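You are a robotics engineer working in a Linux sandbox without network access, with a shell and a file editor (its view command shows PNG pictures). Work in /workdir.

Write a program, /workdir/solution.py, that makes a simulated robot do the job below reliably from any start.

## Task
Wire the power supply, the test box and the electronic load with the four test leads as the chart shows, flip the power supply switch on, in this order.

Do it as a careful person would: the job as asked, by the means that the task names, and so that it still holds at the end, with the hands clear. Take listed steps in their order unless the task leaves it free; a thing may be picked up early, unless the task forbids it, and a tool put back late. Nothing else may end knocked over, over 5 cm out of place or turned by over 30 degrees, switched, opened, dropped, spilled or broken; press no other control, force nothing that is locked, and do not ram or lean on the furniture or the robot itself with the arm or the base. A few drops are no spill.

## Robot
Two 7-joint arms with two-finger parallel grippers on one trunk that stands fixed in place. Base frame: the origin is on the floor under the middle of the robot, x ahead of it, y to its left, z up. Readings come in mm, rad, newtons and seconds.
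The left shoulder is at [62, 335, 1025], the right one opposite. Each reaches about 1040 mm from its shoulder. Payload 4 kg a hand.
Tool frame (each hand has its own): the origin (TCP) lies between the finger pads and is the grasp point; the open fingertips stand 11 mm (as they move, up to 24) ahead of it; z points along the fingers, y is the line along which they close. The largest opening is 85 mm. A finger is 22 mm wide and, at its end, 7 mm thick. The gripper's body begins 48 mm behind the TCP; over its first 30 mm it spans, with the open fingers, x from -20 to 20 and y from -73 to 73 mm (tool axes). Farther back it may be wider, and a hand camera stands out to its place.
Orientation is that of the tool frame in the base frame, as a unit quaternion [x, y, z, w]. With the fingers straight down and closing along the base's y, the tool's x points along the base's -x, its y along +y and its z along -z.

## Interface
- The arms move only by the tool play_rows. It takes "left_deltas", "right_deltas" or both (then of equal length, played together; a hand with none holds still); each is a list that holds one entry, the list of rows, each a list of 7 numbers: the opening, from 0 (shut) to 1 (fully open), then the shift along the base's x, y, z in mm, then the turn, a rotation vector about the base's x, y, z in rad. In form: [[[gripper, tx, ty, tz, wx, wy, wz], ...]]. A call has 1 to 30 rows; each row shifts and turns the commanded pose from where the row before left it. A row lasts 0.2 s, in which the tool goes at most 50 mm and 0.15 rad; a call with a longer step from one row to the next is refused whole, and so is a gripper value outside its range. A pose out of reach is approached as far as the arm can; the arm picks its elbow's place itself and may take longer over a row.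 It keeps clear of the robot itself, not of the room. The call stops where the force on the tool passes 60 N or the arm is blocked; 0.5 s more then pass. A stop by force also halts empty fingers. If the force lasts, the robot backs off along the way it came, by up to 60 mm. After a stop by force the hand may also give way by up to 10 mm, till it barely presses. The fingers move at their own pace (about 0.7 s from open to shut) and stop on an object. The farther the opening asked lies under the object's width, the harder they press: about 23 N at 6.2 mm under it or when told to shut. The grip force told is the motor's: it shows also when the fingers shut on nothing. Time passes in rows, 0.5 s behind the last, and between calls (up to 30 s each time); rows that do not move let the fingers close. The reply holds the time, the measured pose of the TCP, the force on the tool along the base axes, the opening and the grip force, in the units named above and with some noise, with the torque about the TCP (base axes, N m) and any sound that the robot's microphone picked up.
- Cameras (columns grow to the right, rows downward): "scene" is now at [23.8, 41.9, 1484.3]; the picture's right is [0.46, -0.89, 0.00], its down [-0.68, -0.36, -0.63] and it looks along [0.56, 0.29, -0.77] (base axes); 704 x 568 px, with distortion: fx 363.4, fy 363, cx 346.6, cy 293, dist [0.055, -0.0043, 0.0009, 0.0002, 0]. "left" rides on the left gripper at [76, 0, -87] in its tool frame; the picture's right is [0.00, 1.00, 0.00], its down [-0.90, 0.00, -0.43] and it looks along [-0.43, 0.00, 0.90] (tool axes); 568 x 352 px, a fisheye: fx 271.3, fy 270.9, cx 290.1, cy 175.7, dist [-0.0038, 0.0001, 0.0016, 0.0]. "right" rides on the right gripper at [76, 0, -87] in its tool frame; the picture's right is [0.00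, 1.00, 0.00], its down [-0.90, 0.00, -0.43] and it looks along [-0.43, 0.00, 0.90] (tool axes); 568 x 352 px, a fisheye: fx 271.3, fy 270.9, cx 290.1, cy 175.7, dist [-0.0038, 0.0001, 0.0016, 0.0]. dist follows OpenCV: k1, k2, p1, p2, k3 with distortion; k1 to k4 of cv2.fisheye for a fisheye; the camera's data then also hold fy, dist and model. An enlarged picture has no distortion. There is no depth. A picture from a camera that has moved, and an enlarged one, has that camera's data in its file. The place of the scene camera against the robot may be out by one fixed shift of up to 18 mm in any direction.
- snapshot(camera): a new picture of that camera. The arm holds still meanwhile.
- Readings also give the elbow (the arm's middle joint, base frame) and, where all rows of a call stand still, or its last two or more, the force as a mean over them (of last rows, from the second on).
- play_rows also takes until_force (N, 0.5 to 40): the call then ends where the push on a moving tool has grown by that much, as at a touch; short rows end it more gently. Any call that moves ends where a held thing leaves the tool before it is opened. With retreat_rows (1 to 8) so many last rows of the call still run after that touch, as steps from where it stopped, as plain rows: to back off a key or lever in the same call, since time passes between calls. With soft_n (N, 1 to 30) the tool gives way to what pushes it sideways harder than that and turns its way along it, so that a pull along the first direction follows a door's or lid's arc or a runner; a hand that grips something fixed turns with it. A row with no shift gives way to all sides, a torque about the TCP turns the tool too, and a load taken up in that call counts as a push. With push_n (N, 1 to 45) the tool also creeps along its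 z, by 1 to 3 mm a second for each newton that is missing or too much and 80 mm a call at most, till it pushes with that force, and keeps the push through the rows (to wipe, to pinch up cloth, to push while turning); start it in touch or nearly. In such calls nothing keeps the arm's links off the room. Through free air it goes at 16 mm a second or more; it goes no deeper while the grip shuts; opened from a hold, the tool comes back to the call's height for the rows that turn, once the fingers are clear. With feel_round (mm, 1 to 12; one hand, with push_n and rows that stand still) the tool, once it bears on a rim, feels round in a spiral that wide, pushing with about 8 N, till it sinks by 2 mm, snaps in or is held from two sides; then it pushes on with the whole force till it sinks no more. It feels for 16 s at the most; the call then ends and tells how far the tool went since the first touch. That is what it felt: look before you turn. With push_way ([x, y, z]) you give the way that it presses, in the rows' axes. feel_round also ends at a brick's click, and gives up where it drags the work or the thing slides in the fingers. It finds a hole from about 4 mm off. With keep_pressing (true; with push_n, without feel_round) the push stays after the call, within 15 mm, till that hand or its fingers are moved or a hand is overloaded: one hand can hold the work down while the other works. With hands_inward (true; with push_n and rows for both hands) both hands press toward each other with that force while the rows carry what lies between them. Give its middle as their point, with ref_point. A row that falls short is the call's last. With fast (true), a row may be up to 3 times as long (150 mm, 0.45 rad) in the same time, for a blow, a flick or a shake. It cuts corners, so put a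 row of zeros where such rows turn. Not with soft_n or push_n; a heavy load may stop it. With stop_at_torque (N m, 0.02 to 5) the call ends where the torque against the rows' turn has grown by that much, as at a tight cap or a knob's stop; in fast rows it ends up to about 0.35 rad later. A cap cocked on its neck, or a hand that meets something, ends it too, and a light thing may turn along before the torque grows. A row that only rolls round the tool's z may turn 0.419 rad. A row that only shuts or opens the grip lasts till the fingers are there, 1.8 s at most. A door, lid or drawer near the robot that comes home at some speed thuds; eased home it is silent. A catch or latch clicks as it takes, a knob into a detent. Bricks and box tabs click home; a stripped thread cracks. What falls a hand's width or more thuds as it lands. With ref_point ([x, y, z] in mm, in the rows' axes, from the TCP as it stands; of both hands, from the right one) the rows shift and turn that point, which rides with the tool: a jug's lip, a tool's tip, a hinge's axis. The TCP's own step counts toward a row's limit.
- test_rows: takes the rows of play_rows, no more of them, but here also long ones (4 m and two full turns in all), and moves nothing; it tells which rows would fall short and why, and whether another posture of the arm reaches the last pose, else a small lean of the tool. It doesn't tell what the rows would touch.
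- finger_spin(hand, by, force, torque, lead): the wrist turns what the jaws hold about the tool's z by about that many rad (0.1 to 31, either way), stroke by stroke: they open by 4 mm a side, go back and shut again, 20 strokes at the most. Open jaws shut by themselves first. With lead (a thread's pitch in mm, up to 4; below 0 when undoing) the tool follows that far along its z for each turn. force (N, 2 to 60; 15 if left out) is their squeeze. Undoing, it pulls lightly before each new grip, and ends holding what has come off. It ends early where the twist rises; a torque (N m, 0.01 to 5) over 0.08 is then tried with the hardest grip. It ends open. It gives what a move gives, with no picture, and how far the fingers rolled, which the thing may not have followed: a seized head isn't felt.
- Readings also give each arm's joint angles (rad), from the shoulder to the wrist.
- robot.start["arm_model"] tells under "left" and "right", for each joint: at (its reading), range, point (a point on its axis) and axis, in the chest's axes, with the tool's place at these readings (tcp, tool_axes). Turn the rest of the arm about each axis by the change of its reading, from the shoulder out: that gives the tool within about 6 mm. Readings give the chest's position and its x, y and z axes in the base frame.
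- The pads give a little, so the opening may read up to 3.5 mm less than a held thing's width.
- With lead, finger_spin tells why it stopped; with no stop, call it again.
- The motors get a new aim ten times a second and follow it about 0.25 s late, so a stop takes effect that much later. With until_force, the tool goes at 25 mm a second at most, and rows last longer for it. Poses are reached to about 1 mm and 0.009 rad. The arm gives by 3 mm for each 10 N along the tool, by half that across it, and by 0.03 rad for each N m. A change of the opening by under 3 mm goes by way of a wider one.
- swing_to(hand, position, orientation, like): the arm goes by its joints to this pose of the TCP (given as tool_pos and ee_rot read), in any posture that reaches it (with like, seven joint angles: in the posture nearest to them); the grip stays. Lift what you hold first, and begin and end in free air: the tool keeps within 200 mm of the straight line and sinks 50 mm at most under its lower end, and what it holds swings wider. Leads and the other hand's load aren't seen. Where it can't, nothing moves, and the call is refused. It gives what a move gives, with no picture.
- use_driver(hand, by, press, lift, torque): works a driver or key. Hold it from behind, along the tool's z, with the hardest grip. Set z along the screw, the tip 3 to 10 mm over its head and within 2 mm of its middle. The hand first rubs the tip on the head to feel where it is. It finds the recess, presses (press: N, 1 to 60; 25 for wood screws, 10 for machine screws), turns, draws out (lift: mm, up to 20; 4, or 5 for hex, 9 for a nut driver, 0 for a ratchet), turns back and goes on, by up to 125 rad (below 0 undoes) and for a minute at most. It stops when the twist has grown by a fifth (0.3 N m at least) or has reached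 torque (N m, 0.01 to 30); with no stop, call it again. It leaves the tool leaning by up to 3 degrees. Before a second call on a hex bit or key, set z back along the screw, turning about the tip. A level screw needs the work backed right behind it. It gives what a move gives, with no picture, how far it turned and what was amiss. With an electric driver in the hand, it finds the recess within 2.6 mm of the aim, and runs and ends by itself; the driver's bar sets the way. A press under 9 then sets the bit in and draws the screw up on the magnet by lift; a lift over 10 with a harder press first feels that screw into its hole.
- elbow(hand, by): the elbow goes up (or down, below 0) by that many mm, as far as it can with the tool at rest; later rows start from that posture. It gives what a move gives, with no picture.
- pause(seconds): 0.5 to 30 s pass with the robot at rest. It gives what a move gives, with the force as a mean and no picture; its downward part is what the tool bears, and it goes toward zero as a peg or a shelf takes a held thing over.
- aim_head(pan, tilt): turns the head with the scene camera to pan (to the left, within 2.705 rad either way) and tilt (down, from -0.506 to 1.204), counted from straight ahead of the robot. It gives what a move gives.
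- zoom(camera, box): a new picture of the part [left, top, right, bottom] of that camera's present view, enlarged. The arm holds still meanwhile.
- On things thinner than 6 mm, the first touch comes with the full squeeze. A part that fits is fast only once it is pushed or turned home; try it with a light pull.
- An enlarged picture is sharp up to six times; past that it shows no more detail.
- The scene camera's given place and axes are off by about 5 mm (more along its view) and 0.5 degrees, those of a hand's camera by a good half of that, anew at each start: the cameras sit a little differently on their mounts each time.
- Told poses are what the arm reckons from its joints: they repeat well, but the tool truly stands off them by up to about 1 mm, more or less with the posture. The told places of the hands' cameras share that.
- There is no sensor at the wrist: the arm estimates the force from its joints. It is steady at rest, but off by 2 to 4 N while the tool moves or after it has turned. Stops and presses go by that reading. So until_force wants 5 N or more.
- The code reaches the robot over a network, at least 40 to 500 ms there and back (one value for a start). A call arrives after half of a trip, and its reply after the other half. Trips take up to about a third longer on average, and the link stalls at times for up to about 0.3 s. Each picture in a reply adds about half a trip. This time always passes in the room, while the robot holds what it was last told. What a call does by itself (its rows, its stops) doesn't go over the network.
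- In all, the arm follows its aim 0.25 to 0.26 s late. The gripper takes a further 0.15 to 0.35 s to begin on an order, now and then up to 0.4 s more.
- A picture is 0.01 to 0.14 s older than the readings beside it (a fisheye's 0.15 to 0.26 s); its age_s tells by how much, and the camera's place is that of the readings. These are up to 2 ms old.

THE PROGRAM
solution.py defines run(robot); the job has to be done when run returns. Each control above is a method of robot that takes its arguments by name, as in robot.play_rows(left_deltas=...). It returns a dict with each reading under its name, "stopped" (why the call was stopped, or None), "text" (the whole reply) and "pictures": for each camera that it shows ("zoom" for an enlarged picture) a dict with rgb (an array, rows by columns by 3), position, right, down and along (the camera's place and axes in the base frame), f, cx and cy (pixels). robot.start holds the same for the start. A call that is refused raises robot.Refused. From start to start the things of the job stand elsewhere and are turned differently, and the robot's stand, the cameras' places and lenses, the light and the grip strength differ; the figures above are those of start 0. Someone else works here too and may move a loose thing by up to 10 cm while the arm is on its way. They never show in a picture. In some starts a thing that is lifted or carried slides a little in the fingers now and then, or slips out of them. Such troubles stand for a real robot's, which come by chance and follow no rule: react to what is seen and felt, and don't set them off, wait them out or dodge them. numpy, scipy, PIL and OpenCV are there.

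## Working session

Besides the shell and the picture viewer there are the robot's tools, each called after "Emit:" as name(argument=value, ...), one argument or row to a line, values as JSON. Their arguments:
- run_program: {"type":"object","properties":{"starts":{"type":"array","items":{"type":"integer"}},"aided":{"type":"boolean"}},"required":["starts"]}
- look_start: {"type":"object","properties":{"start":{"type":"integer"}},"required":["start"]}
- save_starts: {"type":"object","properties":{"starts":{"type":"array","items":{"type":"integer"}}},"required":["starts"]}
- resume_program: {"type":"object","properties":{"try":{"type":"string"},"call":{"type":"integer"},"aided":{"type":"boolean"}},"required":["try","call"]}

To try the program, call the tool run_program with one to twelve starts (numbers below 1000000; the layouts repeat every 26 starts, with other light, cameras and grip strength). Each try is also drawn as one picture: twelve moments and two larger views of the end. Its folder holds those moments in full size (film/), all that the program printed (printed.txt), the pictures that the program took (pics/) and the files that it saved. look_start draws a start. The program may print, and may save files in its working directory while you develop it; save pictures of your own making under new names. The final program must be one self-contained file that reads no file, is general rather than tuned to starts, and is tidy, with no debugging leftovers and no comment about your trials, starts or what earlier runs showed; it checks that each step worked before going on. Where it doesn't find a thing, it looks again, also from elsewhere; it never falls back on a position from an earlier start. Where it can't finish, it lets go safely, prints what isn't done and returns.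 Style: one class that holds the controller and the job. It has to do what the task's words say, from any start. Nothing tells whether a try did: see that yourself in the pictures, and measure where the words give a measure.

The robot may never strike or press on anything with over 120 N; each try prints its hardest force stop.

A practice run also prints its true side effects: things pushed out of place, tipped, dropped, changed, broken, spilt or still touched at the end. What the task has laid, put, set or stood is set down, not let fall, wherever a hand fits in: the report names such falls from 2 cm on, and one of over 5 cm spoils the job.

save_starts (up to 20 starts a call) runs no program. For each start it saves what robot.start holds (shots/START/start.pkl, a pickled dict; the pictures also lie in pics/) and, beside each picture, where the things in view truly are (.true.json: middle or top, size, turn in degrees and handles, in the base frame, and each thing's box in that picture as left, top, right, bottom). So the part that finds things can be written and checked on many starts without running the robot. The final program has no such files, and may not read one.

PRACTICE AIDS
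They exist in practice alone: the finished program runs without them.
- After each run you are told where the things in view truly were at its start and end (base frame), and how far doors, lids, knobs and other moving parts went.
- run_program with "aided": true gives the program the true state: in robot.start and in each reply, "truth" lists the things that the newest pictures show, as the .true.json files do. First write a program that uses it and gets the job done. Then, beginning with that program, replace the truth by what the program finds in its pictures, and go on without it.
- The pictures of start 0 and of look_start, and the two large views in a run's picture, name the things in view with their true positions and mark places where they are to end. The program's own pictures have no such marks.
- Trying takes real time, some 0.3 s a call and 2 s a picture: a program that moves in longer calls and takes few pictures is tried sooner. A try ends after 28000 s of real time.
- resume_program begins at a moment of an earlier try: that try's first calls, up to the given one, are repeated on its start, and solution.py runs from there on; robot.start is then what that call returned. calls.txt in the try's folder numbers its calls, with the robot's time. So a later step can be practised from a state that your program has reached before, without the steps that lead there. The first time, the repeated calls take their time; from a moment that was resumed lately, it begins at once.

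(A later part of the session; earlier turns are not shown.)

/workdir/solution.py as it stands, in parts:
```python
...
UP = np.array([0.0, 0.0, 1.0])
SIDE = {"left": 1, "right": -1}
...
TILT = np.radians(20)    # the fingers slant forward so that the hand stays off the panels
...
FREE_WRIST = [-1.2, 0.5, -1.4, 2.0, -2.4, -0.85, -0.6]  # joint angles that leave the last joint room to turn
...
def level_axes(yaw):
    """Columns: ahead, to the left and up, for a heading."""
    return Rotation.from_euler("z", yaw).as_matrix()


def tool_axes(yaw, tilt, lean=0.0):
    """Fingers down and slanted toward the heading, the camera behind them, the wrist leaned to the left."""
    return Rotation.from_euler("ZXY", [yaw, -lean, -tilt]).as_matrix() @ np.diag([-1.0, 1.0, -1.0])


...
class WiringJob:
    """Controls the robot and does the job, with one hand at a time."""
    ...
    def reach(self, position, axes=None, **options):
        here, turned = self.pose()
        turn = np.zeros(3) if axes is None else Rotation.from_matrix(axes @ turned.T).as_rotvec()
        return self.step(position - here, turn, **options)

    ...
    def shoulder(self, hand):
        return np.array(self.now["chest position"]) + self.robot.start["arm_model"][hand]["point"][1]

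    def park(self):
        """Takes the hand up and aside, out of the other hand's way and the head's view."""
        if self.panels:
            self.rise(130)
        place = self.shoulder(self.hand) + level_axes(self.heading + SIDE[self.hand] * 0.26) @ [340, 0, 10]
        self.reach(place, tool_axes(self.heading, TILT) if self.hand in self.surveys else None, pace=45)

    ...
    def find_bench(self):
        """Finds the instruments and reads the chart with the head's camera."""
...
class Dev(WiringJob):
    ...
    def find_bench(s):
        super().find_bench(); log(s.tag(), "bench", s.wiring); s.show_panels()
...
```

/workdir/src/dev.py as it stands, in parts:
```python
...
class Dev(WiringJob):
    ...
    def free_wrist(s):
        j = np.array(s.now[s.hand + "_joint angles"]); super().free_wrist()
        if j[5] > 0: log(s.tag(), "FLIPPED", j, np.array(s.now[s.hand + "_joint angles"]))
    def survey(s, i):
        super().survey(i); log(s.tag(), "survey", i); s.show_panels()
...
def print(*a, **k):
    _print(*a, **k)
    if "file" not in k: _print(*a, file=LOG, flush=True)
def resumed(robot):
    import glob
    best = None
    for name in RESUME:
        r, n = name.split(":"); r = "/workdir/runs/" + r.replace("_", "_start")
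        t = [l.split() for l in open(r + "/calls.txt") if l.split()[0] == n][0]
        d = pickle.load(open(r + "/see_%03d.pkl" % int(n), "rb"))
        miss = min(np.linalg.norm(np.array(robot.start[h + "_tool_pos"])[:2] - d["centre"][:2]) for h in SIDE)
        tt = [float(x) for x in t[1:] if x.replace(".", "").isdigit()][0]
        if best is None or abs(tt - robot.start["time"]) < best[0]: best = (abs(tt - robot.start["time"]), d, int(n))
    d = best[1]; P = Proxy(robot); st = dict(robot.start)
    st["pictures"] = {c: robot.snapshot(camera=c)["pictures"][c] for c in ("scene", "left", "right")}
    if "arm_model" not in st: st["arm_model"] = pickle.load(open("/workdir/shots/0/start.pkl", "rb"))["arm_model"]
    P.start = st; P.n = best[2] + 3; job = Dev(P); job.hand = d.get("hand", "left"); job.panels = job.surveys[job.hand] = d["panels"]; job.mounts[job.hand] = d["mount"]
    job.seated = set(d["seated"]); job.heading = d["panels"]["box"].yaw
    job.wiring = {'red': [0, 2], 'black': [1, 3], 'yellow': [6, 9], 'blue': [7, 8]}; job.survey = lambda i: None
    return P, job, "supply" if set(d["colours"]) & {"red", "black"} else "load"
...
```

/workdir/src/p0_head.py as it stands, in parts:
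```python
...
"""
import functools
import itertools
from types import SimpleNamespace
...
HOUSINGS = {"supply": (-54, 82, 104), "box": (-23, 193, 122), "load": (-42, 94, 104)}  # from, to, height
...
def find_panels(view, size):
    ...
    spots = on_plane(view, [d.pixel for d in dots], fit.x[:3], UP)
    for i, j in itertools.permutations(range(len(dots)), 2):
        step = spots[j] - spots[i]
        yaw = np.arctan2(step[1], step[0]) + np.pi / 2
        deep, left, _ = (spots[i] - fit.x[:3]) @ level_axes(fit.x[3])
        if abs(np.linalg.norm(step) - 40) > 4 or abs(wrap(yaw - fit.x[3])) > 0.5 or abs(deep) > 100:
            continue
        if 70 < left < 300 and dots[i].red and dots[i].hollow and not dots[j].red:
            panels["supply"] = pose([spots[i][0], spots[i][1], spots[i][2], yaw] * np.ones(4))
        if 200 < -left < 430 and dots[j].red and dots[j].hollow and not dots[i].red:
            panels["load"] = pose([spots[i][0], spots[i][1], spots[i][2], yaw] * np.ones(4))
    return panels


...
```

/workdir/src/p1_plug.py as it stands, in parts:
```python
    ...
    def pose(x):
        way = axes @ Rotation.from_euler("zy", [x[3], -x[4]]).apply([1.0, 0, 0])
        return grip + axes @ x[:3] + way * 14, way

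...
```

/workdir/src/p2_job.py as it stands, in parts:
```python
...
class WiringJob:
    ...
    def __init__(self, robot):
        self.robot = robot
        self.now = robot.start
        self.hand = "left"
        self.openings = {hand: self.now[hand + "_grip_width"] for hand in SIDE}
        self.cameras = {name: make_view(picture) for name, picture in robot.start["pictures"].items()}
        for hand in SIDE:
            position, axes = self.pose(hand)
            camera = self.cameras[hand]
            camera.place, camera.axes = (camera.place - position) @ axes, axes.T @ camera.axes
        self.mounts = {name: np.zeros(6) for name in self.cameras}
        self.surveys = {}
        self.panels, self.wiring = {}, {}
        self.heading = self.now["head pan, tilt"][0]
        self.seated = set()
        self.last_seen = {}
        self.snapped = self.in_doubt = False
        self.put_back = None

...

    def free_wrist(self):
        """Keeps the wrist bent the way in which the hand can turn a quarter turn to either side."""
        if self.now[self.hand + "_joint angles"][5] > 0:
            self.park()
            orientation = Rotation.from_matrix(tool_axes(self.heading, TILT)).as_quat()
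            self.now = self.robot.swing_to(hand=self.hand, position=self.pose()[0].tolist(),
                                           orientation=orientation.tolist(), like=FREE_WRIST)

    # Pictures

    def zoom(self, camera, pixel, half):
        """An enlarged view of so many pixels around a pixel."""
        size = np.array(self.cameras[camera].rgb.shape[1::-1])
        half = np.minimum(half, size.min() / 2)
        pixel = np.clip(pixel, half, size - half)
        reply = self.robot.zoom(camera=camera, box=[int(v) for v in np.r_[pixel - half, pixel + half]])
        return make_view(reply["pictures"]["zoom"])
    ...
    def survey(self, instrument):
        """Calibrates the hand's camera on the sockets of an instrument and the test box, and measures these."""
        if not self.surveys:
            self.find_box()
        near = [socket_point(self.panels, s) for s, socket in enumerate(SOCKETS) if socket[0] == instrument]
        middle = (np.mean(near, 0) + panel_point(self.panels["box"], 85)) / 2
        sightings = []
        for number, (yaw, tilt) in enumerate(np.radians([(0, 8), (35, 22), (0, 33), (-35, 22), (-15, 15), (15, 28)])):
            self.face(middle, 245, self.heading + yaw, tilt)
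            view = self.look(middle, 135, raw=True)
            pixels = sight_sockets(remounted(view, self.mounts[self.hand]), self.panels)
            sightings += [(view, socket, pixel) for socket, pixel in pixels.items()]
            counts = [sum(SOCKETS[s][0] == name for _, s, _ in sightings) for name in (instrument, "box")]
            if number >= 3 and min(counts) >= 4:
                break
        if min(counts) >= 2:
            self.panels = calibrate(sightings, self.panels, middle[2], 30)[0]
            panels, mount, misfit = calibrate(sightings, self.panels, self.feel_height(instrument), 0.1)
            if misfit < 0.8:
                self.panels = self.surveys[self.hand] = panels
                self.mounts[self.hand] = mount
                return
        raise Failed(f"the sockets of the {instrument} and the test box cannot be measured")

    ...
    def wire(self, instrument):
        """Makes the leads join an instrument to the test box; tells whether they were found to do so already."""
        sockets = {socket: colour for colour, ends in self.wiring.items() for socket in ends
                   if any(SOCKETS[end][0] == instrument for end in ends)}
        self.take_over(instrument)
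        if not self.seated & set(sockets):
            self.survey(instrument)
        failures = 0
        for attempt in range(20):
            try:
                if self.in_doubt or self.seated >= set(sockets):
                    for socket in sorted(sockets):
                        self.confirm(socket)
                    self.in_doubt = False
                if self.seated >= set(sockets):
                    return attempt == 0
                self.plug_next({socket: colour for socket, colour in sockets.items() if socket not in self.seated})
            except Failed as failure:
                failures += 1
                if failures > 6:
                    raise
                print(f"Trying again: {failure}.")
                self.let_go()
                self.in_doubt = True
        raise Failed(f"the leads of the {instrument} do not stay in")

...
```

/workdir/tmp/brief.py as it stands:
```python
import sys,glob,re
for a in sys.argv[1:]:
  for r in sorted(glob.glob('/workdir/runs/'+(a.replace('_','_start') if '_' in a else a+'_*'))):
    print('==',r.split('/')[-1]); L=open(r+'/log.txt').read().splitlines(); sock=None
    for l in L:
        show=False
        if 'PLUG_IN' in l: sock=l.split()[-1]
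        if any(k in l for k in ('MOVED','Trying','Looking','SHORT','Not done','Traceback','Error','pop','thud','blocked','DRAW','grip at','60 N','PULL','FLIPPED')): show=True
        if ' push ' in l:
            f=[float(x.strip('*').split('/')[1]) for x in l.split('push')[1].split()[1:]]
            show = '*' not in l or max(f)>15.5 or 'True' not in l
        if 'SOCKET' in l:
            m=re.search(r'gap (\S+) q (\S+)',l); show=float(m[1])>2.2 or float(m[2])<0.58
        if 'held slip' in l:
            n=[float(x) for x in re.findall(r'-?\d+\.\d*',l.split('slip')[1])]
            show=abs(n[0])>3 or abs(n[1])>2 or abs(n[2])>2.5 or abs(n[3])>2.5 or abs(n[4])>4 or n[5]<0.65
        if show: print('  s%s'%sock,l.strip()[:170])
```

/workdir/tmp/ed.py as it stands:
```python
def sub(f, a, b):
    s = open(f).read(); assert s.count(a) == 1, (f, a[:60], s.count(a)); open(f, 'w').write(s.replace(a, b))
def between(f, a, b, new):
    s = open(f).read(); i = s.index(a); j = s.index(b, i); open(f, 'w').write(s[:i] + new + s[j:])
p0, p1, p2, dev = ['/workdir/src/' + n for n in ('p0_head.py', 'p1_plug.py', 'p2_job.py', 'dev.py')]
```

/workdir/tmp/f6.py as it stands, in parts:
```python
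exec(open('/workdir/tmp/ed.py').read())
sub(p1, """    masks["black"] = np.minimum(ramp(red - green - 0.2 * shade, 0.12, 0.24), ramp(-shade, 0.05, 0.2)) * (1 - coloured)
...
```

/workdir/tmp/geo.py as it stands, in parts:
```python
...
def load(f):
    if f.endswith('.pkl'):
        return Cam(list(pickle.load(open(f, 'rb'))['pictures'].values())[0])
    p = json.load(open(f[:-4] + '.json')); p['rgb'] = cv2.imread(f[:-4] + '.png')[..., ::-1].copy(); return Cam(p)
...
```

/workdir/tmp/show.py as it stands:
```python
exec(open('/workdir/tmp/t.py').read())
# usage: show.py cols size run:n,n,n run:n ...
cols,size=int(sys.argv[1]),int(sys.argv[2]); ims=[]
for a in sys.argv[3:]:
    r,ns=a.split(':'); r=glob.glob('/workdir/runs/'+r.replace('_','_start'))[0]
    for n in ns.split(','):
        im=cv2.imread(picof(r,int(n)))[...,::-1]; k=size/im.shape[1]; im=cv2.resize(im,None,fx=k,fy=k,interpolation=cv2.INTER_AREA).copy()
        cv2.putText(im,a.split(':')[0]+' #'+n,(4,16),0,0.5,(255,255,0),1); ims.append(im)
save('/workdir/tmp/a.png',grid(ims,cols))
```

```bash
cd /workdir && for s in 182 174; do cat runs/024_start$s/log.txt | cut -c1-220; cat runs/024_start$s/joints.txt; tail -5 runs/024_start$s/calls.txt; done; grep -h FLIPPED runs/02[24]_*/log.txt | cut -c1-200; python3 - <<'EOF'
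import pickle
s=pickle.load(open('/workdir/shots/0/start.pkl','rb'))
for h in ('left','right'): print(h, s['arm_model'][h])
EOF
```

```text
[#6 t4 r] bench {'red': [0, 2], 'black': [1, 3], 'yellow': [6, 9], 'blue': [7, 8]}
    supply [490.  632.5 795.9] 43.3
    box [570.8 528.9 795.9] 44.6
    load [751.9 349.  795.9] 42.5
[#6 t4 r] WIRE supply
Not done: it found no way there; nothing moved. The supply is not switched on. Sockets without their plug: supply +, supply -, box IN+, box IN-, box B+, box B-, load -, load +.
[#9 t12 l] grip 21.0 -> 20.7 0.0 [ 232.8  628.5 1035. ] [-1.   1.  -0.7]
end [#11 t15 l] [] real 27
1 [-0.18, 0.12, 0.76, 1.8, -0.09, 1.25, -2.18] [289.1, 586.7, 1034.6] [0.84, 0.46, -0.04, 1.44, 0.02, 1.24, 2.26] [373.6, 39.5, 989.7]
2 [-0.18, 0.12, 0.76, 1.8, -0.09, 1.26, -2.18] [289.0, 586.5, 1034.8] [0.35, 0.1, 0.06, 1.78, -0.01, 1.25, 2.86] [387.4, -230.0, 1036.0]
7 [-0.18, 0.12, 0.76, 1.8, -0.09, 1.26, -2.18] [289.0, 586.5, 1034.9] [0.47, 0.1, -0.03, 1.79, 0.0, 1.25, 2.63] [358.7, -164.4, 1034.2]
8 [-0.32, 0.13, 0.84, 1.8, -0.1, 1.26, -1.96] [232.4, 628.7, 1034.8] [0.47, 0.1, -0.03, 1.79, 0.0, 1.25, 2.64] [358.9, -164.7, 1034.5]
9 [-0.32, 0.13, 0.83, 1.8, -0.1, 1.26, -1.96] [232.8, 628.5, 1035.0] [0.47, 0.1, -0.03, 1.79, 0.0, 1.25, 2.64] [358.9, -164.8, 1034.4]
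10 [-0.3, 0.09, 0.83, 1.67, -0.06, 1.42, -2.0] [232.7, 628.1, 1084.9] [0.47, 0.1, -0.03, 1.79, 0.0, 1.25, 2.64] [358.9, -164.8, 1034.4]
11 [-0.32, 0.13, 0.83, 1.8, -0.1, 1.26, -1.96] [231.9, 628.8, 1034.7] [0.47, 0.1, -0.03, 1.79, 0.0, 1.25, 2.64] [358.9, -164.8, 1034.4]
7 7.6 s play_rows
8 8.9 s play_rows
9 12.0 s play_rows
10 13.8 s play_rows
11 15.1 s play_rows
[#6 t4 r] bench {'red': [0, 2], 'black': [1, 3], 'yellow': [6, 9], 'blue': [7, 8]}
    supply [621.2 222.6 787.7] 6.3
    box [618.6  94.  787.7] -0.0
    load [ 618.4 -162.4  787.7] -0.1
[#6 t4 r] WIRE supply
Not done: it found no way there; nothing moved. The supply is not switched on. Sockets without their plug: supply +, supply -, box IN+, box IN-, box B+, box B-, load -, load +.
[#9 t10 l] grip 21.0 -> 21.7 0.1 [ 392.7  420.6 1034.4] [-1.3 -0.4 -1.5]
end [#11 t13 l] [] real 19
1 [0.48, 0.18, 1.19, 1.81, -0.18, 1.27, -2.38] [358.4, 502.7, 1034.9] [0.19, 0.42, -0.54, 1.42, 0.21, 1.36, 2.41] [450.2, -94.2, 1038.9]
2 [0.48, 0.18, 1.19, 1.8, -0.18, 1.27, -2.38] [359.0, 503.0, 1034.9] [-0.57, 0.14, -0.63, 1.77, 0.09, 1.25, 3.06] [401.0, -334.6, 1034.8]
7 [0.48, 0.18, 1.19, 1.8, -0.18, 1.27, -2.38] [359.2, 502.7, 1034.9] [-1.28, 0.32, -1.28, 1.76, 0.32, 1.3, 3.06] [389.4, -423.6, 1034.6]
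8 [0.7, 0.16, 1.13, 1.81, -0.16, 1.26, -2.66] [392.8, 420.6, 1034.4] [-1.27, 0.32, -1.28, 1.76, 0.32, 1.3, 3.06] [389.4, -423.4, 1034.6]
9 [0.7, 0.16, 1.13, 1.81, -0.16, 1.26, -2.66] [392.7, 420.6, 1034.4] [-1.27, 0.32, -1.28, 1.76, 0.32, 1.3, 3.06] [389.5, -423.2, 1034.6]
10 [0.73, 0.11, 1.13, 1.68, -0.1, 1.42, -2.73] [392.2, 420.9, 1084.6] [-1.27, 0.32, -1.28, 1.76, 0.32, 1.3, 3.06] [389.5, -423.2, 1034.6]
11 [0.71, 0.18, 1.16, 1.81, -0.17, 1.27, -2.65] [393.1, 420.7, 1033.9] [-1.27, 0.32, -1.28, 1.76, 0.32, 1.3, 3.06] [389.5, -423.2, 1034.6]
7 6.3 s play_rows
8 7.5 s play_rows
9 10.1 s play_rows
10 11.6 s play_rows
11 12.8 s play_rows
[#9 t24 l] FLIPPED [ 0.5  0.1  1.   1.8 -0.1  1.3 -2.6] [-1.9  0.5 -2.   2.1 -2.6 -1.  -0.3]
[#142 t225 r] FLIPPED [-1.3  0.3 -1.3  1.8  0.3  1.3  3.1] [-1.9  0.5 -2.   2.  -2.6 -1.  -0.3]
[#9 t19 l] FLIPPED [ 0.6  0.2  1.1  1.8 -0.2  1.3 -2.6] [-1.8  0.5 -2.   2.  -2.6 -1.  -0.3]
[#153 t224 r] FLIPPED [-1.3  0.3 -1.3  1.8  0.3  1.3  3.1] [-1.8  0.5 -2.   2.  -2.6 -1.  -0.3]
[#9 t22 l] FLIPPED [-1.2  0.3 -1.3  1.8  0.3  1.3  3. ] [-1.9  0.5 -2.   2.1 -2.6 -1.  -0.3]
[#9 t20 l] FLIPPED [-1.3  0.5 -1.6  1.8  0.5  1.4  2.8] [-1.9  0.5 -2.   2.1 -2.6 -1.  -0.3]
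[#145 t232 r] FLIPPED [-1.3  0.4 -1.4  1.8  0.4  1.3  3. ] [-1.9  0.5 -2.   2.1 -2.6 -1.  -0.3]
[#9 t20 l] FLIPPED [-1.4  0.6 -1.7  1.8  0.6  1.4  2.8] [-1.9  0.5 -2.   2.1 -2.6 -1.  -0.3]
[#138 t201 r] FLIPPED [-1.3  0.3 -1.3  1.8  0.3  1.3  3.1] [-1.9  0.5 -2.   2.  -2.6 -1.  -0.3]
[#9 t20 l] FLIPPED [-1.1  0.3 -1.3  1.8  0.3  1.3  2.9] [-1.9  0.5 -2.   2.1 -2.6 -1.  -0.3]
[#141 t204 r] FLIPPED [-1.3  0.5 -1.6  1.8  0.6  1.4  2.8] [-1.9  0.5 -2.   2.1 -2.6 -1.  -0.3]
[#9 t22 l] FLIPPED [-1.3  0.5 -1.6  1.8  0.6  1.4  2.8] [-1.9  0.5 -2.   2.1 -2.6 -1.  -0.3]
[#169 t283 r] FLIPPED [-1.3  0.3 -1.3  1.8  0.3  1.3  3.1] [-1.9  0.5 -2.   2.  -2.6 -1.  -0.3]
[#9 t20 l] FLIPPED [-1.   0.2 -1.1  1.8  0.2  1.3  3.1] [-1.9  0.5 -2.   2.1 -2.6 -1.  -0.3]
[#140 t203 r] FLIPPED [-1.3  0.5 -1.5  1.8  0.5  1.4  2.9] [-1.9  0.5 -2.   2.  -2.6 -1.  -0.3]
[#9 t22 l] FLIPPED [-0.5  0.1 -0.6  1.8  0.1  1.3  3. ] [-1.8  0.5 -2.   2.1 -2.6 -1.  -0.3]
[#143 t233 r] FLIPPED [-1.4  0.7 -1.7  1.8  0.7  1.5  2.7] [-1.9  0.5 -2.   2.1 -2.6 -1.  -0.3]
[#9 t20 l] FLIPPED [-1.1  0.8 -1.8  1.8  0.7  1.6  2.4] [-1.9  0.5 -2.   2.1 -2.6 -1.  -0.3]
[#140 t238 r] FLIPPED [-1.3  0.6 -1.7  1.8  0.6  1.5  2.7] [-1.9  0.5 -2.   2.  -2.6 -1.  -0.3]
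[#9 t22 l] FLIPPED [ 0.6  0.2  1.3  1.8 -0.2  1.3 -2.4] [-1.9  0.5 -2.   2.  -2.6 -1.  -0.3]
[#146 t226 r] FLIPPED [-1.3  0.3 -1.3  1.8  0.3  1.3  3.1] [-1.9  0.5 -2.   2.  -2.6 -1.  -0.3]
[#9 t22 l] FLIPPED [-0.3  0.1  0.4  1.8 -0.   1.3 -2.4] [-2.6  0.6 -2.   2.1 -2.5 -1.1 -0.4]
[#130 t212 l] FLIPPED [-0.5  0.5  0.2  2.  -1.   0.4 -2.4] [-2.6  0.6 -2.   2.  -2.5 -1.1 -0.4]
[#9 t19 l] FLIPPED [ 0.6  0.2  1.3  1.8 -0.2  1.3 -2.4] [-1.8  0.5 -2.   2.  -2.6 -1.  -0.3]
[#153 t227 r] FLIPPED [-1.3  0.3 -1.3  1.8  0.3  1.3  3.1] [-1.9  0.5 -2.   2.  -2.6 -1.  -0.3]
[#9 t18 l] FLIPPED [-1.2  0.8 -1.8  1.8  0.7  1.6  2.5] [-1.8  0.5 -2.   2.1 -2.6 -1.  -0.3]
[#141 t201 r] FLIPPED [-1.4  0.4 -1.4  1.8  0.4  1.3  3.1] [-1.9  0.5 -2.   2.1 -2.6 -1.  -0.3]
[#9 t21 l] FLIPPED [-1.3  0.3 -1.3  1.8  0.3  1.3  3.1] [-1.9  0.5 -2.   2.1 -2.6 -1.  -0.3]
[#209 t372 r] FLIPPED [-1.3  0.5 -1.6  1.8  0.5  1.4  2.8] [-1.8  0.5 -2.   2.1 -2.6 -1.  -0.3]
[#9 t25 l] FLIPPED [-0.9  0.2 -0.9  1.8  0.2  1.3  3.1] [-1.9  0.5 -2.   2.1 -2.6 -1.  -0.3]
[#141 t260 r] FLIPPED [-1.3  0.5 -1.6  1.8  0.6  1.4  2.8] [-1.9  0.5 -2.   2.  -2.6 -1.  -0.3]
[#9 t20 l] FLIPPED [-1.4  0.8 -1.9  1.8  0.8  1.7  2.6] [-1.9  0.5 -2.   2.1 -2.6 -1.  -0.3]
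[#139 t213 r] FLIPPED [-1.3  0.3 -1.3  1.8  0.3  1.3  3.1] [-1.9  0.5 -2.   2.  -2.6 -1.  -0.3]
[#9 t22 l] FLIPPED [-1.5  0.5 -1.5  1.8  0.5  1.4  3.1] [-1.9  0.5 -2.   2.  -2.6 -1.  -0.3]
[#179 t286 r] FLIPPED [-1.3  0.3 -1.3  1.8  0.3  1.3  3.1] [-1.9  0.5 -2.   2.1 -2.6 -1.  -0.3]
[#9 t23 l] FLIPPED [-0.8  0.2 -0.9  1.8  0.1  1.3  3. ] [-1.9  0.5 -2.   2.1 -2.6 -1.  -0.3]
[#153 t270 r] FLIPPED [-1.3  0.6 -1.6  1.8  0.6  1.4  2.8] [-1.9  0.5 -2.   2.1 -2.6 -1.  -0.3]
[#9 t20 l] FLIPPED [-1.4  0.4 -1.4  1.8  0.4  1.3  3.1] [-1.9  0.5 -2.   2.  -2.6 -1.  -0.3]
[#141 t202 r] FLIPPED [-1.3  0.3 -1.3  1.8  0.3  1.3  3.1] [-1.9  0.5 -2.   2.1 -2.6 -1.  -0.3]
[#9 t22 l] FLIPPED [-1.   0.2 -1.   1.8  0.2  1.3  3.1] [-1.9  0.5 -2.   2.1 -2.6 -1.  -0.3]
[#141 t229 r] FLIPPED [-1.3  0.5 -1.6  1.8  0.5  1.4  2.8] [-1.9  0.5 -2.   2.1 -2.6 -1.  -0.3]
[#9 t21 l] FLIPPED [-1.   0.2 -1.   1.8  0.2  1.3  3.1] [-1.9  0.5 -2.   2.1 -2.6 -1.  -0.3]
[#221 t354 r] FLIPPED [-1.3  0.5 -1.6  1.8  0.5  1.4  2.7] [-1.8  0.5 -2.   2.1 -2.6 -1.  -0.3]
left {'at': [0.43878, 0.13003, 0.83584, 1.52105, -0.09652, 1.53188, -2.74505], 'range': [[-3.05433, 3.05433], [-2.19911, 2.19911], [-3.05433, 3.05433], [0.03491, 2.53073], [-3.05433, 3.05433], [-2.04204, 2.04204], [-3.05433, 3.05433]], 'point': [[60.0, 330.0, -128.4], [62.3, 334.9, 0.0], [89.7, 329.1, 208.6], [116.8, 311.6, 416.6], [311.3, 386.2, 408.2], [409.0, 426.9, 404.2], [409.3, 426.9, 236.7]], 'axis': [[0.0, 0.0, -1.0], [0.4248, 0.9053, 0.0], [0.1173, -0.0551, 0.9916], [-0.3812, 0.9195, 0.0962], [0.9217, 0.386, -0.0375], [-0.3863, 0.9224, -0.0001], [0.0014, 0.0005, -1.0]], 'slides': [False, False, False, False, False, False, False], 'tcp': [409.5, 426.9, 94.7], 'tool_axes': [[-1.0, 0.0, -0.0014], [0.0, 1.0, 0.0005], [0.0014, 0.0005, -1.0]]}
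right {'at': [0.90059, 0.47106, 0.00995, 1.30952, -0.00367, 1.35787, 2.2506], 'range': [[-3.05433, 3.05433], [-2.19911, 2.19911], [-3.05433, 3.05433], [0.03491, 2.53073], [-3.05433, 3.05433], [-2.04204, 2.04204], [-3.05433, 3.05433]], 'point': [[60.0, -330.0, -128.4], [64.2, -333.3, 0.0], [128.5, -262.5, 187.5], [182.9, -183.7, 374.9], [306.1, -21.1, 331.5], [371.1, 59.5, 309.5], [371.4, 60.0, 142.0]], 'axis': [[0.0, 0.0, 1.0], [-0.7837, 0.6212, 0.0], [-0.2819, -0.3556, -0.8911], [-0.7781, 0.6281, -0.0045], [-0.6151, -0.7605, 0.2081], [-0.7777, 0.6287, -0.001], [-0.0028, -0.0019, 1.0]], 'slides': [False, False, False, False, False, False, False], 'tcp': [371.8, 60.2, 0.0], 'tool_axes': [[-1.0, 0.0001, -0.0028], [0.0001, 1.0, 0.0019], [0.0028, 0.0019, -1.0]]}
```

```bash
cd /workdir && cat > tmp/exp_swing.py <<'EOF'

import time
def run(robot):
    job = WiringJob(robot); L = open("log.txt", "w")
    for job.hand in SIDE: job.park()
    job.find_bench()
    for job.hand in SIDE:
        if job.heading > 0.5 and job.hand == "right": break
        job.park(); out = []
        first = list(job.now[job.hand + "_joint angles"])
        for dist, up in ((340, 10), (420, 10), (500, 10), (420, 70), (500, 70)):
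            place = job.shoulder(job.hand) + level_axes(job.heading + SIDE[job.hand] * 0.26) @ [dist, 0, up]
            job.reach(place); j = list(job.now[job.hand + "_joint angles"]); back = job.now[job.hand + "_ee_rot"]; res = ""
            q = Rotation.from_matrix(tool_axes(job.heading, TILT)).as_quat().tolist()
            for k in range(2):
                t = job.now["time"]
                try:
                    job.now = robot.swing_to(hand=job.hand, position=place.tolist(), orientation=q, like=FREE_WRIST); res += "Y%.0fs" % (job.now["time"] - t); break
                except robot.Refused as e: res += "n"
            print(job.hand, dist, up, np.round(j, 1), res, np.round(job.now[job.hand + "_joint angles"], 1), file=L, flush=True)
            if "Y" in res:
                for p in (place, place + 30 * UP, place + 60 * UP):
                    try:
                        job.now = robot.swing_to(hand=job.hand, position=p.tolist(), orientation=list(back), like=j); break
                    except robot.Refused as e: res += "(back n)"
            out.append("%d/%d:%s" % (dist, up, res))
        print(job.hand, np.round(first, 1).tolist(), *out); job.park()
EOF
cat src/p*.py tmp/exp_swing.py > solution.py
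```

```text
(no output)
```

Emit:
run_program(
  starts=[174,182,156],
  aided=true,
)

```text
start 174: the program ran to its end; ended at 275 s after 40 calls; force stops 0; side effects: none; picture: runs/025_start174/film.png
truly, at the start (base frame, mm): black test lead middle [460.0, 187.0, 743.0]; black plug middle [550.0, 244.0, 746.0], turned -75.0 degrees; black plug middle [572.0, 186.0, 746.0], turned -75.0 degrees; red test lead middle [458.0, 95.0, 743.0]; red plug middle [568.0, 119.0, 746.0], turned -93.0 degrees; red plug middle [557.0, 57.0, 746.0], turned -93.0 degrees; blue test lead middle [442.0, 18.0, 743.0]; blue plug middle [548.0, 11.0, 746.0], turned -111.0 degrees; blue plug middle [530.0, -48.0, 746.0], turned -111.0 degrees; yellow test lead middle [391.0, -130.0, 743.0]; yellow plug middle [501.0, -149.0, 746.0], turned -116.0 degrees; yellow plug middle [469.0, -203.0, 746.0], turned -116.0 degrees; power supply switch middle [627.0, 273.0, 782.0], turned to -12.0 degrees (shut -12.0, open 12.0); new tip middle [485.0, 405.0, 783.0], turned -90.0 degrees; electronic load middle [700.0, -172.0, 792.0], turned -90.0 degrees; burnt tip middle [565.0, 405.0, 783.0], turned -90.0 degrees
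truly, at the end (base frame, mm): black test lead middle [460.0, 187.0, 743.0]; black plug middle [550.0, 244.0, 746.0], turned -75.0 degrees; black plug middle [572.0, 186.0, 746.0], turned -75.0 degrees; red test lead middle [458.0, 95.0, 743.0]; red plug middle [568.0, 119.0, 746.0], turned -93.0 degrees; red plug middle [557.0, 57.0, 746.0], turned -93.0 degrees; blue test lead middle [442.0, 18.0, 743.0]; blue plug middle [548.0, 11.0, 746.0], turned -111.0 degrees; blue plug middle [530.0, -48.0, 746.0], turned -111.0 degrees; yellow test lead middle [391.0, -130.0, 743.0]; yellow plug middle [501.0, -149.0, 746.0], turned -116.0 degrees; yellow plug middle [469.0, -203.0, 746.0], turned -116.0 degrees; power supply switch middle [627.0, 273.0, 782.0], turned to -12.0 degrees (shut -12.0, open 12.0); new tip middle [485.0, 405.0, 783.0], turned -90.0 degrees; sleeve nut middle [440.0, 500.0, 747.0], turned -90.0 degrees; burnt tip middle [565.0, 405.0, 783.0], turned -90.0 degrees
truly, parts that move: power supply switch turns from -12 (shut) to 12 (open) degrees: -12 at the start, -12 to -12 on the way, -12 at the end
left [0.7, 0.2, 1.1, 1.8, -0.2, 1.3, -2.7] 340/10:Y13s 420/10:Y22s 500/10:Y10s 420/70:Y10s 500/70:Y9s
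right [-1.3, 0.3, -1.3, 1.8, 0.3, 1.3, 3.1] 340/10:Y13s 420/10:Y11s 500/10:Y14s 420/70:Y12s 500/70:Y13s

start 182: the program ran to its end; ended at 136 s after 23 calls; force stops 0; side effects: none; picture: runs/025_start182/film.png
truly, at the start (base frame, mm): black test lead middle [412.0, 473.0, 743.0]; black plug middle [423.0, 579.0, 746.0], turned -23.0 degrees; black plug middle [482.0, 560.0, 746.0], turned -23.0 degrees; red test lead middle [452.0, 348.0, 744.0]; red plug middle [496.0, 449.0, 746.0], turned -35.0 degrees; red plug middle [542.0, 407.0, 746.0], turned -42.0 degrees; blue test lead middle [475.0, 292.0, 744.0]; blue plug middle [557.0, 359.0, 747.0], turned -68.0 degrees; blue plug middle [586.0, 302.0, 746.0], turned -69.0 degrees; yellow test lead middle [686.0, 175.0, 743.0]; yellow plug middle [710.0, 284.0, 746.0], turned -28.0 degrees; yellow plug middle [762.0, 249.0, 746.0], turned -28.0 degrees; power supply switch middle [473.0, 649.0, 782.0], turned to -12.0 degrees (shut -12.0, open 12.0); power supply middle [559.0, 664.0, 792.0], turned -46.0 degrees; test box middle [693.0, 516.0, 801.0], turned -45.0 degrees; burnt tip middle [325.0, 686.0, 783.0], turned -45.0 degrees
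truly, at the end (base frame, mm): black test lead middle [412.0, 473.0, 743.0]; black plug middle [423.0, 579.0, 746.0], turned -23.0 degrees; black plug middle [482.0, 560.0, 746.0], turned -23.0 degrees; red test lead middle [452.0, 348.0, 744.0]; red plug middle [496.0, 449.0, 746.0], turned -35.0 degrees; red plug middle [542.0, 407.0, 746.0], turned -42.0 degrees; blue test lead middle [475.0, 292.0, 744.0]; blue plug middle [557.0, 359.0, 747.0], turned -68.0 degrees; blue plug middle [586.0, 302.0, 746.0], turned -69.0 degrees; yellow test lead middle [686.0, 175.0, 743.0]; yellow plug middle [710.0, 284.0, 746.0], turned -28.0 degrees; yellow plug middle [762.0, 249.0, 746.0], turned -28.0 degrees; power supply switch middle [473.0, 649.0, 782.0], turned to -12.0 degrees (shut -12.0, open 12.0); new tip middle [269.0, 629.0, 783.0], turned -45.0 degrees; burnt tip middle [325.0, 686.0, 783.0], turned -45.0 degrees; sleeve nut middle [170.0, 665.0, 747.0], turned -45.0 degrees
truly, parts that move: power supply switch turns from -12 (shut) to 12 (open) degrees: -12 at the start, -12 to -12 on the way, -12 at the end
left [-0.3, 0.1, 0.8, 1.8, -0.1, 1.3, -2.0] 340/10:Y13s 420/10:Y10s 500/10:Y10s 420/70:Y12s 500/70:Y10s

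start 156: the program ran to its end; ended at 144 s after 26 calls; force stops 0; side effects: none; picture: runs/025_start156/film.png
truly, at the start (base frame, mm): black test lead middle [412.0, 473.0, 743.0]; black plug middle [423.0, 579.0, 746.0], turned -23.0 degrees; black plug middle [482.0, 560.0, 746.0], turned -23.0 degrees; red test lead middle [452.0, 348.0, 744.0]; red plug middle [496.0, 449.0, 746.0], turned -35.0 degrees; red plug middle [542.0, 407.0, 746.0], turned -42.0 degrees; blue test lead middle [475.0, 292.0, 744.0]; blue plug middle [557.0, 359.0, 747.0], turned -68.0 degrees; blue plug middle [586.0, 302.0, 746.0], turned -69.0 degrees; yellow test lead middle [686.0, 175.0, 743.0]; yellow plug middle [710.0, 284.0, 746.0], turned -28.0 degrees; yellow plug middle [762.0, 249.0, 746.0], turned -28.0 degrees; power supply switch middle [473.0, 649.0, 782.0], turned to -12.0 degrees (shut -12.0, open 12.0); new tip middle [269.0, 629.0, 783.0], turned -45.0 degrees; burnt tip middle [325.0, 686.0, 783.0], turned -45.0 degrees; tip stand middle [297.0, 658.0, 751.0], turned 45.0 degrees
truly, at the end (base frame, mm): black test lead middle [412.0, 473.0, 743.0]; black plug middle [423.0, 579.0, 746.0], turned -23.0 degrees; black plug middle [482.0, 560.0, 746.0], turned -23.0 degrees; red test lead middle [452.0, 348.0, 744.0]; red plug middle [496.0, 449.0, 746.0], turned -35.0 degrees; red plug middle [542.0, 407.0, 746.0], turned -42.0 degrees; blue test lead middle [475.0, 292.0, 744.0]; blue plug middle [557.0, 359.0, 747.0], turned -68.0 degrees; blue plug middle [586.0, 302.0, 746.0], turned -69.0 degrees; yellow test lead middle [686.0, 175.0, 743.0]; yellow plug middle [710.0, 284.0, 746.0], turned -28.0 degrees; yellow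 plug middle [762.0, 249.0, 746.0], turned -28.0 degrees; power supply switch middle [473.0, 649.0, 782.0], turned to -12.0 degrees (shut -12.0, open 12.0); new tip middle [269.0, 629.0, 783.0], turned -45.0 degrees; burnt tip middle [325.0, 686.0, 783.0], turned -45.0 degrees; sleeve nut middle [170.0, 665.0, 747.0], turned -45.0 degrees
truly, parts that move: power supply switch turns from -12 (shut) to 12 (open) degrees: -12 at the start, -12 to -12 on the way, -12 at the end
left [-0.5, 0.1, 0.6, 1.8, -0.1, 1.3, -2.0] 340/10:Y13s(back n) 420/10:Y12s 500/10:Y11s 420/70:nY11s 500/70:nY15s
```

```bash
cd /workdir && python3 tmp/brief.py 024 | cut -c1-175
```

```text
== 024_start159
  sNone [#9 t19 l] FLIPPED [ 0.6  0.2  1.3  1.8 -0.2  1.3 -2.4] [-1.8  0.5 -2.   2.  -2.6 -1.  -0.3]
  s1 [#51 t74 l] DRAW black [567.8 230.1]
  s1 grip at 125 yaw -79 shift [ 7.1 80.1  0. ] turn 5
  s3 [#153 t227 r] FLIPPED [-1.3  0.3 -1.3  1.8  0.3  1.3  3.1] [-1.9  0.5 -2.   2.  -2.6 -1.  -0.3]
== 024_start160
  sNone [#9 t18 l] FLIPPED [-1.2  0.8 -1.8  1.8  0.7  1.6  2.5] [-1.8  0.5 -2.   2.1 -2.6 -1.  -0.3]
  s3 [#141 t201 r] FLIPPED [-1.4  0.4 -1.4  1.8  0.4  1.3  3.1] [-1.9  0.5 -2.   2.1 -2.6 -1.  -0.3]
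== 024_start165
  sNone [#9 t21 l] FLIPPED [-1.3  0.3 -1.3  1.8  0.3  1.3  3.1] [-1.9  0.5 -2.   2.1 -2.6 -1.  -0.3]
  s2 [#78 t128 l] DRAW black [631.2 144.3]
  s2 grip at 148 yaw 17 shift [-24.7 -23.3   0. ] turn -11
  s2 [#93 t155 l] DRAW black [596.6 164.5]
  s2 grip at 121 yaw 12 shift [ -9.2 -39.7   0. ] turn -6
  s2 [#106 t180 l] DRAW black [550.3 158.9]
  s2 grip at 105 yaw 17 shift [-38.5  49.2   0. ] turn 23
  s2 [#119 t206 l] DRAW black [560.4 150.4]
  s2 grip at 111 yaw 19 shift [ 39.3 -25.2   0. ] turn -2
  s2 [#132 t232 l] DRAW black [565.4 150.7]
  s2 grip at 149 yaw 1 shift [-98.4 -77.    0. ] turn -7
  s1 [#209 t372 r] FLIPPED [-1.3  0.5 -1.6  1.8  0.5  1.4  2.8] [-1.8  0.5 -2.   2.1 -2.6 -1.  -0.3]
  s9 [#274 t473 r] DRAW blue [ 596.3 -105.8]
  s9 grip at 63 yaw 2 shift [-64.    1.9   0. ] turn 15
== 024_start167
  sNone [#9 t25 l] FLIPPED [-0.9  0.2 -0.9  1.8  0.2  1.3  3.1] [-1.9  0.5 -2.   2.1 -2.6 -1.  -0.3]
  s1 [#89 t162 l] held slip [-1.6  0.6 -0.2] yaw,pitch [ 0.2 -4.9] q 0.66 err [-1.1 -0.3 -1.9] tilt 85
  s2 [#141 t260 r] FLIPPED [-1.3  0.5 -1.6  1.8  0.6  1.4  2.8] [-1.9  0.5 -2.   2.  -2.6 -1.  -0.3]
== 024_start169
  sNone [#9 t20 l] FLIPPED [-1.4  0.8 -1.9  1.8  0.8  1.7  2.6] [-1.9  0.5 -2.   2.1 -2.6 -1.  -0.3]
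  s0 [#139 t213 r] FLIPPED [-1.3  0.3 -1.3  1.8  0.3  1.3  3.1] [-1.9  0.5 -2.   2.  -2.6 -1.  -0.3]
== 024_start173
  sNone [#9 t22 l] FLIPPED [-1.5  0.5 -1.5  1.8  0.5  1.4  3.1] [-1.9  0.5 -2.   2.  -2.6 -1.  -0.3]
  s2 Looking again: the black plug does not lie free where it was seen.
  s2 [#59 t94 l] DRAW black [581.5 190.7]
  s2 grip at 51 yaw -32 shift [-40.    8.2   0. ] turn 26
  s1 [#130 t202 l] DRAW red [572.5 180.8]
  s1 grip at 52 yaw 63 shift [ 15.9 -16.1   0. ] turn -46
  s0 [#179 t286 r] FLIPPED [-1.3  0.3 -1.3  1.8  0.3  1.3  3.1] [-1.9  0.5 -2.   2.1 -2.6 -1.  -0.3]
== 024_start174
  sNone Not done: it found no way there; nothing moved. The supply is not switched on. Sockets without their plug: supply +, supply -, box IN+, box IN-, box B+, box B-, load -
== 024_start176
  sNone [#9 t23 l] FLIPPED [-0.8  0.2 -0.9  1.8  0.1  1.3  3. ] [-1.9  0.5 -2.   2.1 -2.6 -1.  -0.3]
  s0 [#77 t130 l] DRAW black [628.4 181.3]
  s0 grip at 130 yaw 3 shift [-23.8 -24.2   0. ] turn -9
  s1 [#129 t217 l] held slip [0.3 0.2 1.6] yaw,pitch [0.3 5. ] q 0.71 err [-0.2  1.2  0.3] tilt 95
  s1 [#153 t270 r] FLIPPED [-1.3  0.6 -1.6  1.8  0.6  1.4  2.8] [-1.9  0.5 -2.   2.1 -2.6 -1.  -0.3]
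  s9 [#231 t393 r] DRAW blue [ 589.1 -111.5]
  s9 grip at 99 yaw 22 shift [  0.2 -24.    0. ] turn -16
== 024_start177
  sNone [#9 t20 l] FLIPPED [-1.4  0.4 -1.4  1.8  0.4  1.3  3.1] [-1.9  0.5 -2.   2.  -2.6 -1.  -0.3]
  s0 [#141 t202 r] FLIPPED [-1.3  0.3 -1.3  1.8  0.3  1.3  3.1] [-1.9  0.5 -2.   2.1 -2.6 -1.  -0.3]
== 024_start180
  sNone [#9 t22 l] FLIPPED [-1.   0.2 -1.   1.8  0.2  1.3  3.1] [-1.9  0.5 -2.   2.1 -2.6 -1.  -0.3]
  s3 [#141 t229 r] FLIPPED [-1.3  0.5 -1.6  1.8  0.5  1.4  2.8] [-1.9  0.5 -2.   2.1 -2.6 -1.  -0.3]
== 024_start182
  sNone Not done: it found no way there; nothing moved. The supply is not switched on. Sockets without their plug: supply +, supply -, box IN+, box IN-, box B+, box B-, load -
== 024_start191
  sNone [#9 t21 l] FLIPPED [-1.   0.2 -1.   1.8  0.2  1.3  3.1] [-1.9  0.5 -2.   2.1 -2.6 -1.  -0.3]
  s2 [#77 t116 l] DRAW black [630.6 150.5]
  s2 grip at 148 yaw 15 shift [-33.2 -22.3   0. ] turn -9
  s2 [#92 t140 l] DRAW black [586.6 167.8]
  s2 grip at 114 yaw 14 shift [  5.9 -40.4   0. ] turn -8
  s2 [#105 t162 l] DRAW black [558.6 165.2]
  s2 grip at 111 yaw 12 shift [-66.8 -52.6   0. ] turn 5
  s2 [#118 t188 l] DRAW black [546.5 164.1]
  s2 grip at 111 yaw 19 shift [-21.9  41.2   0. ] turn -2
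  s2 [#131 t210 l] DRAW black [536.  164.8]
  s2 grip at 103 yaw 11 shift [-4.7 64.3  0. ] turn -5
  s2 [#144 t235 l] DRAW black [521.4  83.6]
  s2 grip at 51 yaw -8 shift [-12.1 -79.5   0. ] turn 2
  s1 [#221 t354 r] FLIPPED [-1.3  0.5 -1.6  1.8  0.5  1.4  2.7] [-1.8  0.5 -2.   2.1 -2.6 -1.  -0.3]
  s9 [#286 t442 r] DRAW blue [ 596.3 -107.2]
  s9 grip at 67 yaw 2 shift [-71.1  19.7   0. ] turn 4
```

```bash
cd /workdir && python3 tmp/show.py 4 400 024_191:25,77,92,105,118,131,144,157; grep -n "see \[\|black 0\|plan" runs/024_start191/log.txt | sed -n 8,36p | cut -c1-150
```

```text
46:      black 0.81 [623.5 145.1] -23 {'red': 2}   {'red'} err [-2.1  0.6 -1.6] 0 tilt 87
48:      plan [2, 3, 1]
50:[#54 t83 l] see [564.2   5.6 745.4] 50
64:[#77 t116 l] see [598.1 171.2 745.4] 165
65:      black 0.84 [600.9 192.4] -2 {}    err [-1.1  0.7 -1.6] 0 tilt 90
66:      black 0.82 [630.6 150.5] -8 {'red': 14}  HEMMED {'red'} err [-1.4  0.6 -1.6] -1 tilt 88
67:      plan [3, 1]
72:[#90 t138 l] see [601.8 172.6 745.4] 165
73:      black 0.81 [592.1 194.7] 16 {'black': 1}    err [-0.9  2.2 -1.6] 1 tilt 90
74:[#92 t140 l] see [546.2  79.8 745.4] 165
75:      black 0.85 [591.  193.2] 15 {'black': 2}    err [-2.4  1.  -1.6] 0 tilt 90
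76:      black 0.65 [586.6 167.8] 32 {'red': 52, 'black': 6}  HEMMED {'red'} err [-0.4  2.5 -1.6] -1 tilt 87
77:      plan [3, 1]
82:[#105 t162 l] see [576.7 175.7 745.4] 165
83:      black 0.82 [591.  195.2] 24 {}    err [-0.7  1.4 -0.6] 2 tilt 90
84:      black 0.71 [558.6 165.2] 66 {'red': 19, 'black': 17}  HEMMED {'red'} err [-0.2  0.9 -1.6] 0 tilt 86
85:      plan [3, 1]
90:[#118 t188 l] see [565.6 171.  745.4] 165
91:      black 0.71 [514.1  82.9] 45 {'red': 21, 'black': 4}  HEMMED  err [-11.   -0.1  -1.6] 0 tilt 90
92:      black 0.65 [546.5 164.1] 33 {'red': 32}  HEMMED  err [-0.5  0.1 -1.6] -2 tilt 90
93:      plan [1, 3]
98:[#131 t210 l] see [519.5 114.8 745.4] 165
99:      black 0.86 [536.  164.8] 10 {'red': 20}  HEMMED  err [-1.9  0.2 -1.6] 0 tilt 90
100:      black 0.70 [516.1  83.5] 42 {'red': 21}  HEMMED  err [-9.1  0.2 -1.6] -5 tilt 90
101:      plan [1, 3]
106:[#144 t235 l] see [514.  118.2 745.4] 165
107:      black 0.85 [529.1 186.4] -10 {}    err [-2.8 -0.1 -1.6] 1 tilt 90
108:      black 0.71 [521.4  83.6] -5 {'red': 49}  HEMMED  err [-5.7  1.1 -1.6] 0 tilt 90
109:      plan [3, 1]
```

View /workdir/tmp/a.png

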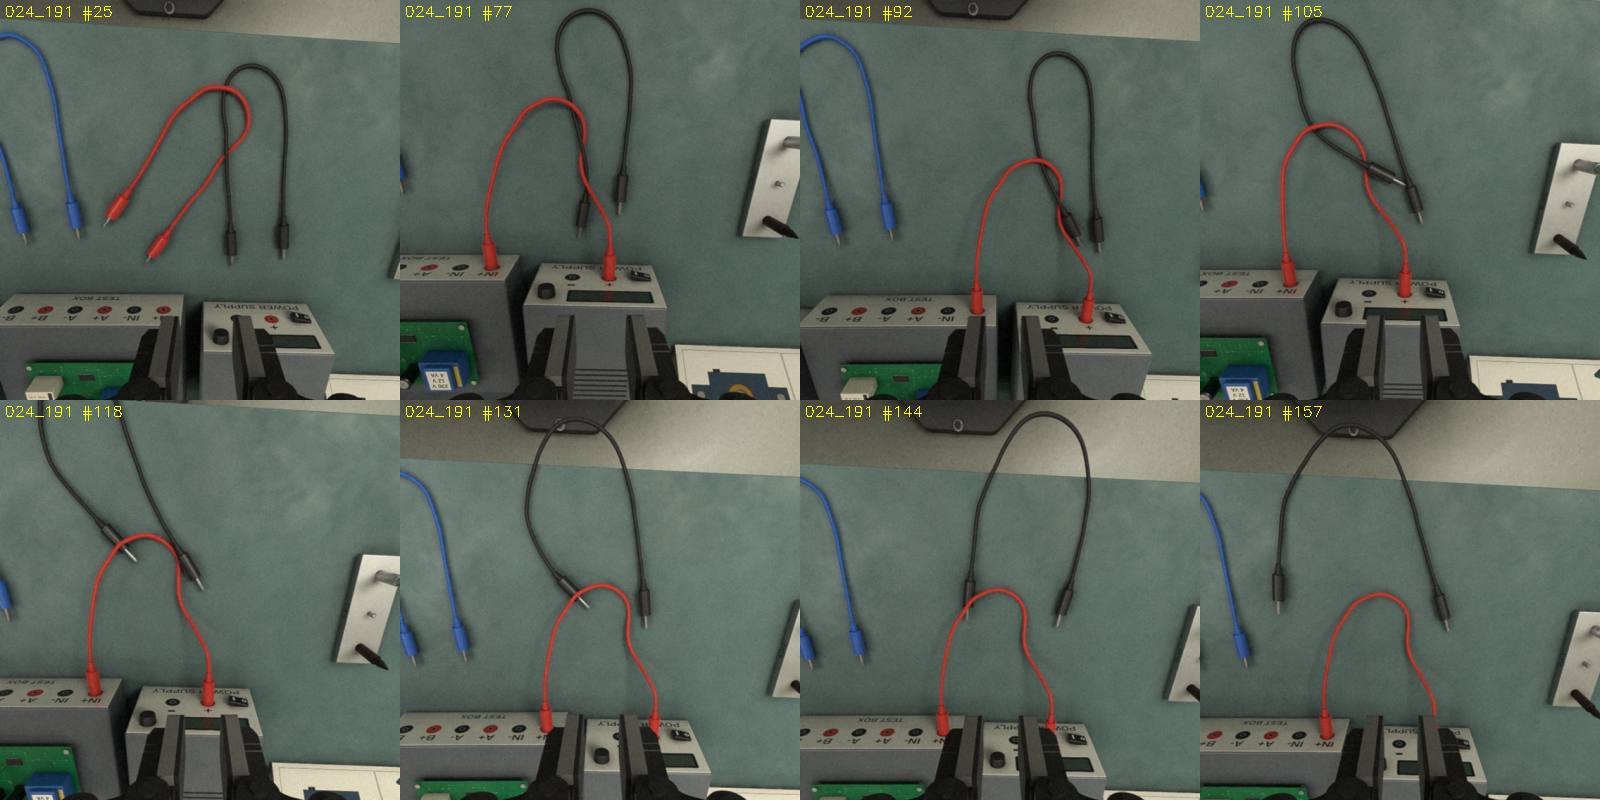

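```bash
cd /workdir && cp -r src tmp/src_v5 && cat > tmp/f7.py <<'EOF'
exec(open('/workdir/tmp/ed.py').read())
sub(p0, "import functools\n", "import contextlib\nimport functools\n")
between(p2, "    def free_wrist(self):", "    # Pictures", '''    def free_wrist(self):
        """Keeps the wrist bent the way in which the hand can turn a quarter turn to either side."""
        orientation = Rotation.from_matrix(tool_axes(self.heading, TILT)).as_quat().tolist()
        for ahead in range(0, 160, 20):
            if self.now[self.hand + "_joint angles"][5] < 0:
                return
            self.park()
            place = self.pose()[0] + level_axes(self.heading) @ [ahead, 0, 0]
            with contextlib.suppress(self.robot.Refused):
                self.now = self.robot.swing_to(hand=self.hand, position=place.tolist(), orientation=orientation,
                                               like=FREE_WRIST)

''')
sub(p2, """        if not self.seated & set(sockets):
            self.survey(instrument)
        failures = 0
        for attempt in range(20):
            try:
""", """        failures = 0
        for attempt in range(20):
            try:
                if (self.hand, instrument) not in self.surveyed:
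                    self.survey(instrument)
""")
sub(p2, """                self.mounts[self.hand] = mount
""", """                self.mounts[self.hand] = mount
                self.surveyed.add((self.hand, instrument))
""")
sub(p2, "        self.surveys = {}\n", "        self.surveys, self.surveyed = {}, set()\n")
sub(p0, "pose([spots[i][0], spots[i][1], spots[i][2], yaw] * np.ones(4))\n        if 200", "pose(np.r_[spots[i], yaw])\n        if 200")
sub(p0, "pose([spots[i][0], spots[i][1], spots[i][2], yaw] * np.ones(4))", "pose(np.r_[spots[i], yaw])")
sub(dev, "job.survey = lambda i: None", "job.surveyed = {(h, i) for h in SIDE for i in HOUSINGS}")
EOF
python3 tmp/f7.py; awk 'length>120{print FILENAME": "FNR": "$0}' src/p*.py; python3 -m pyflakes --version; python3 -m pycodestyle --version; python3 -m flake8 --version
```

```text
src/p1_plug.py: 177:         curves += [arc(0, PLUG_RADIUS, 22 * sign, 62 * sign, 10), arc(1 - BARREL, PLUG_RADIUS, 92 * sign, 128 * sign, 8),
src/p2_job.py: 65:         on_its_way = lead_course([*{**ends, done[-1]: plugged(done[-1], CARRY_OUT)}.values()], course(colour, done[:-1]))
src/p2_job.py: 208:         camera = SimpleNamespace(**{**vars(camera), "place": position + axes @ camera.place, "axes": axes @ camera.axes})
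src/p2_job.py: 356:             best = {colour: sorted((p for p in plugs if p.colour == colour), key=lambda p: -p.score)[:wanted.count(colour)]
python3.13: No module named pyflakes
python3.13: No module named pycodestyle
python3.13: No module named flake8
```

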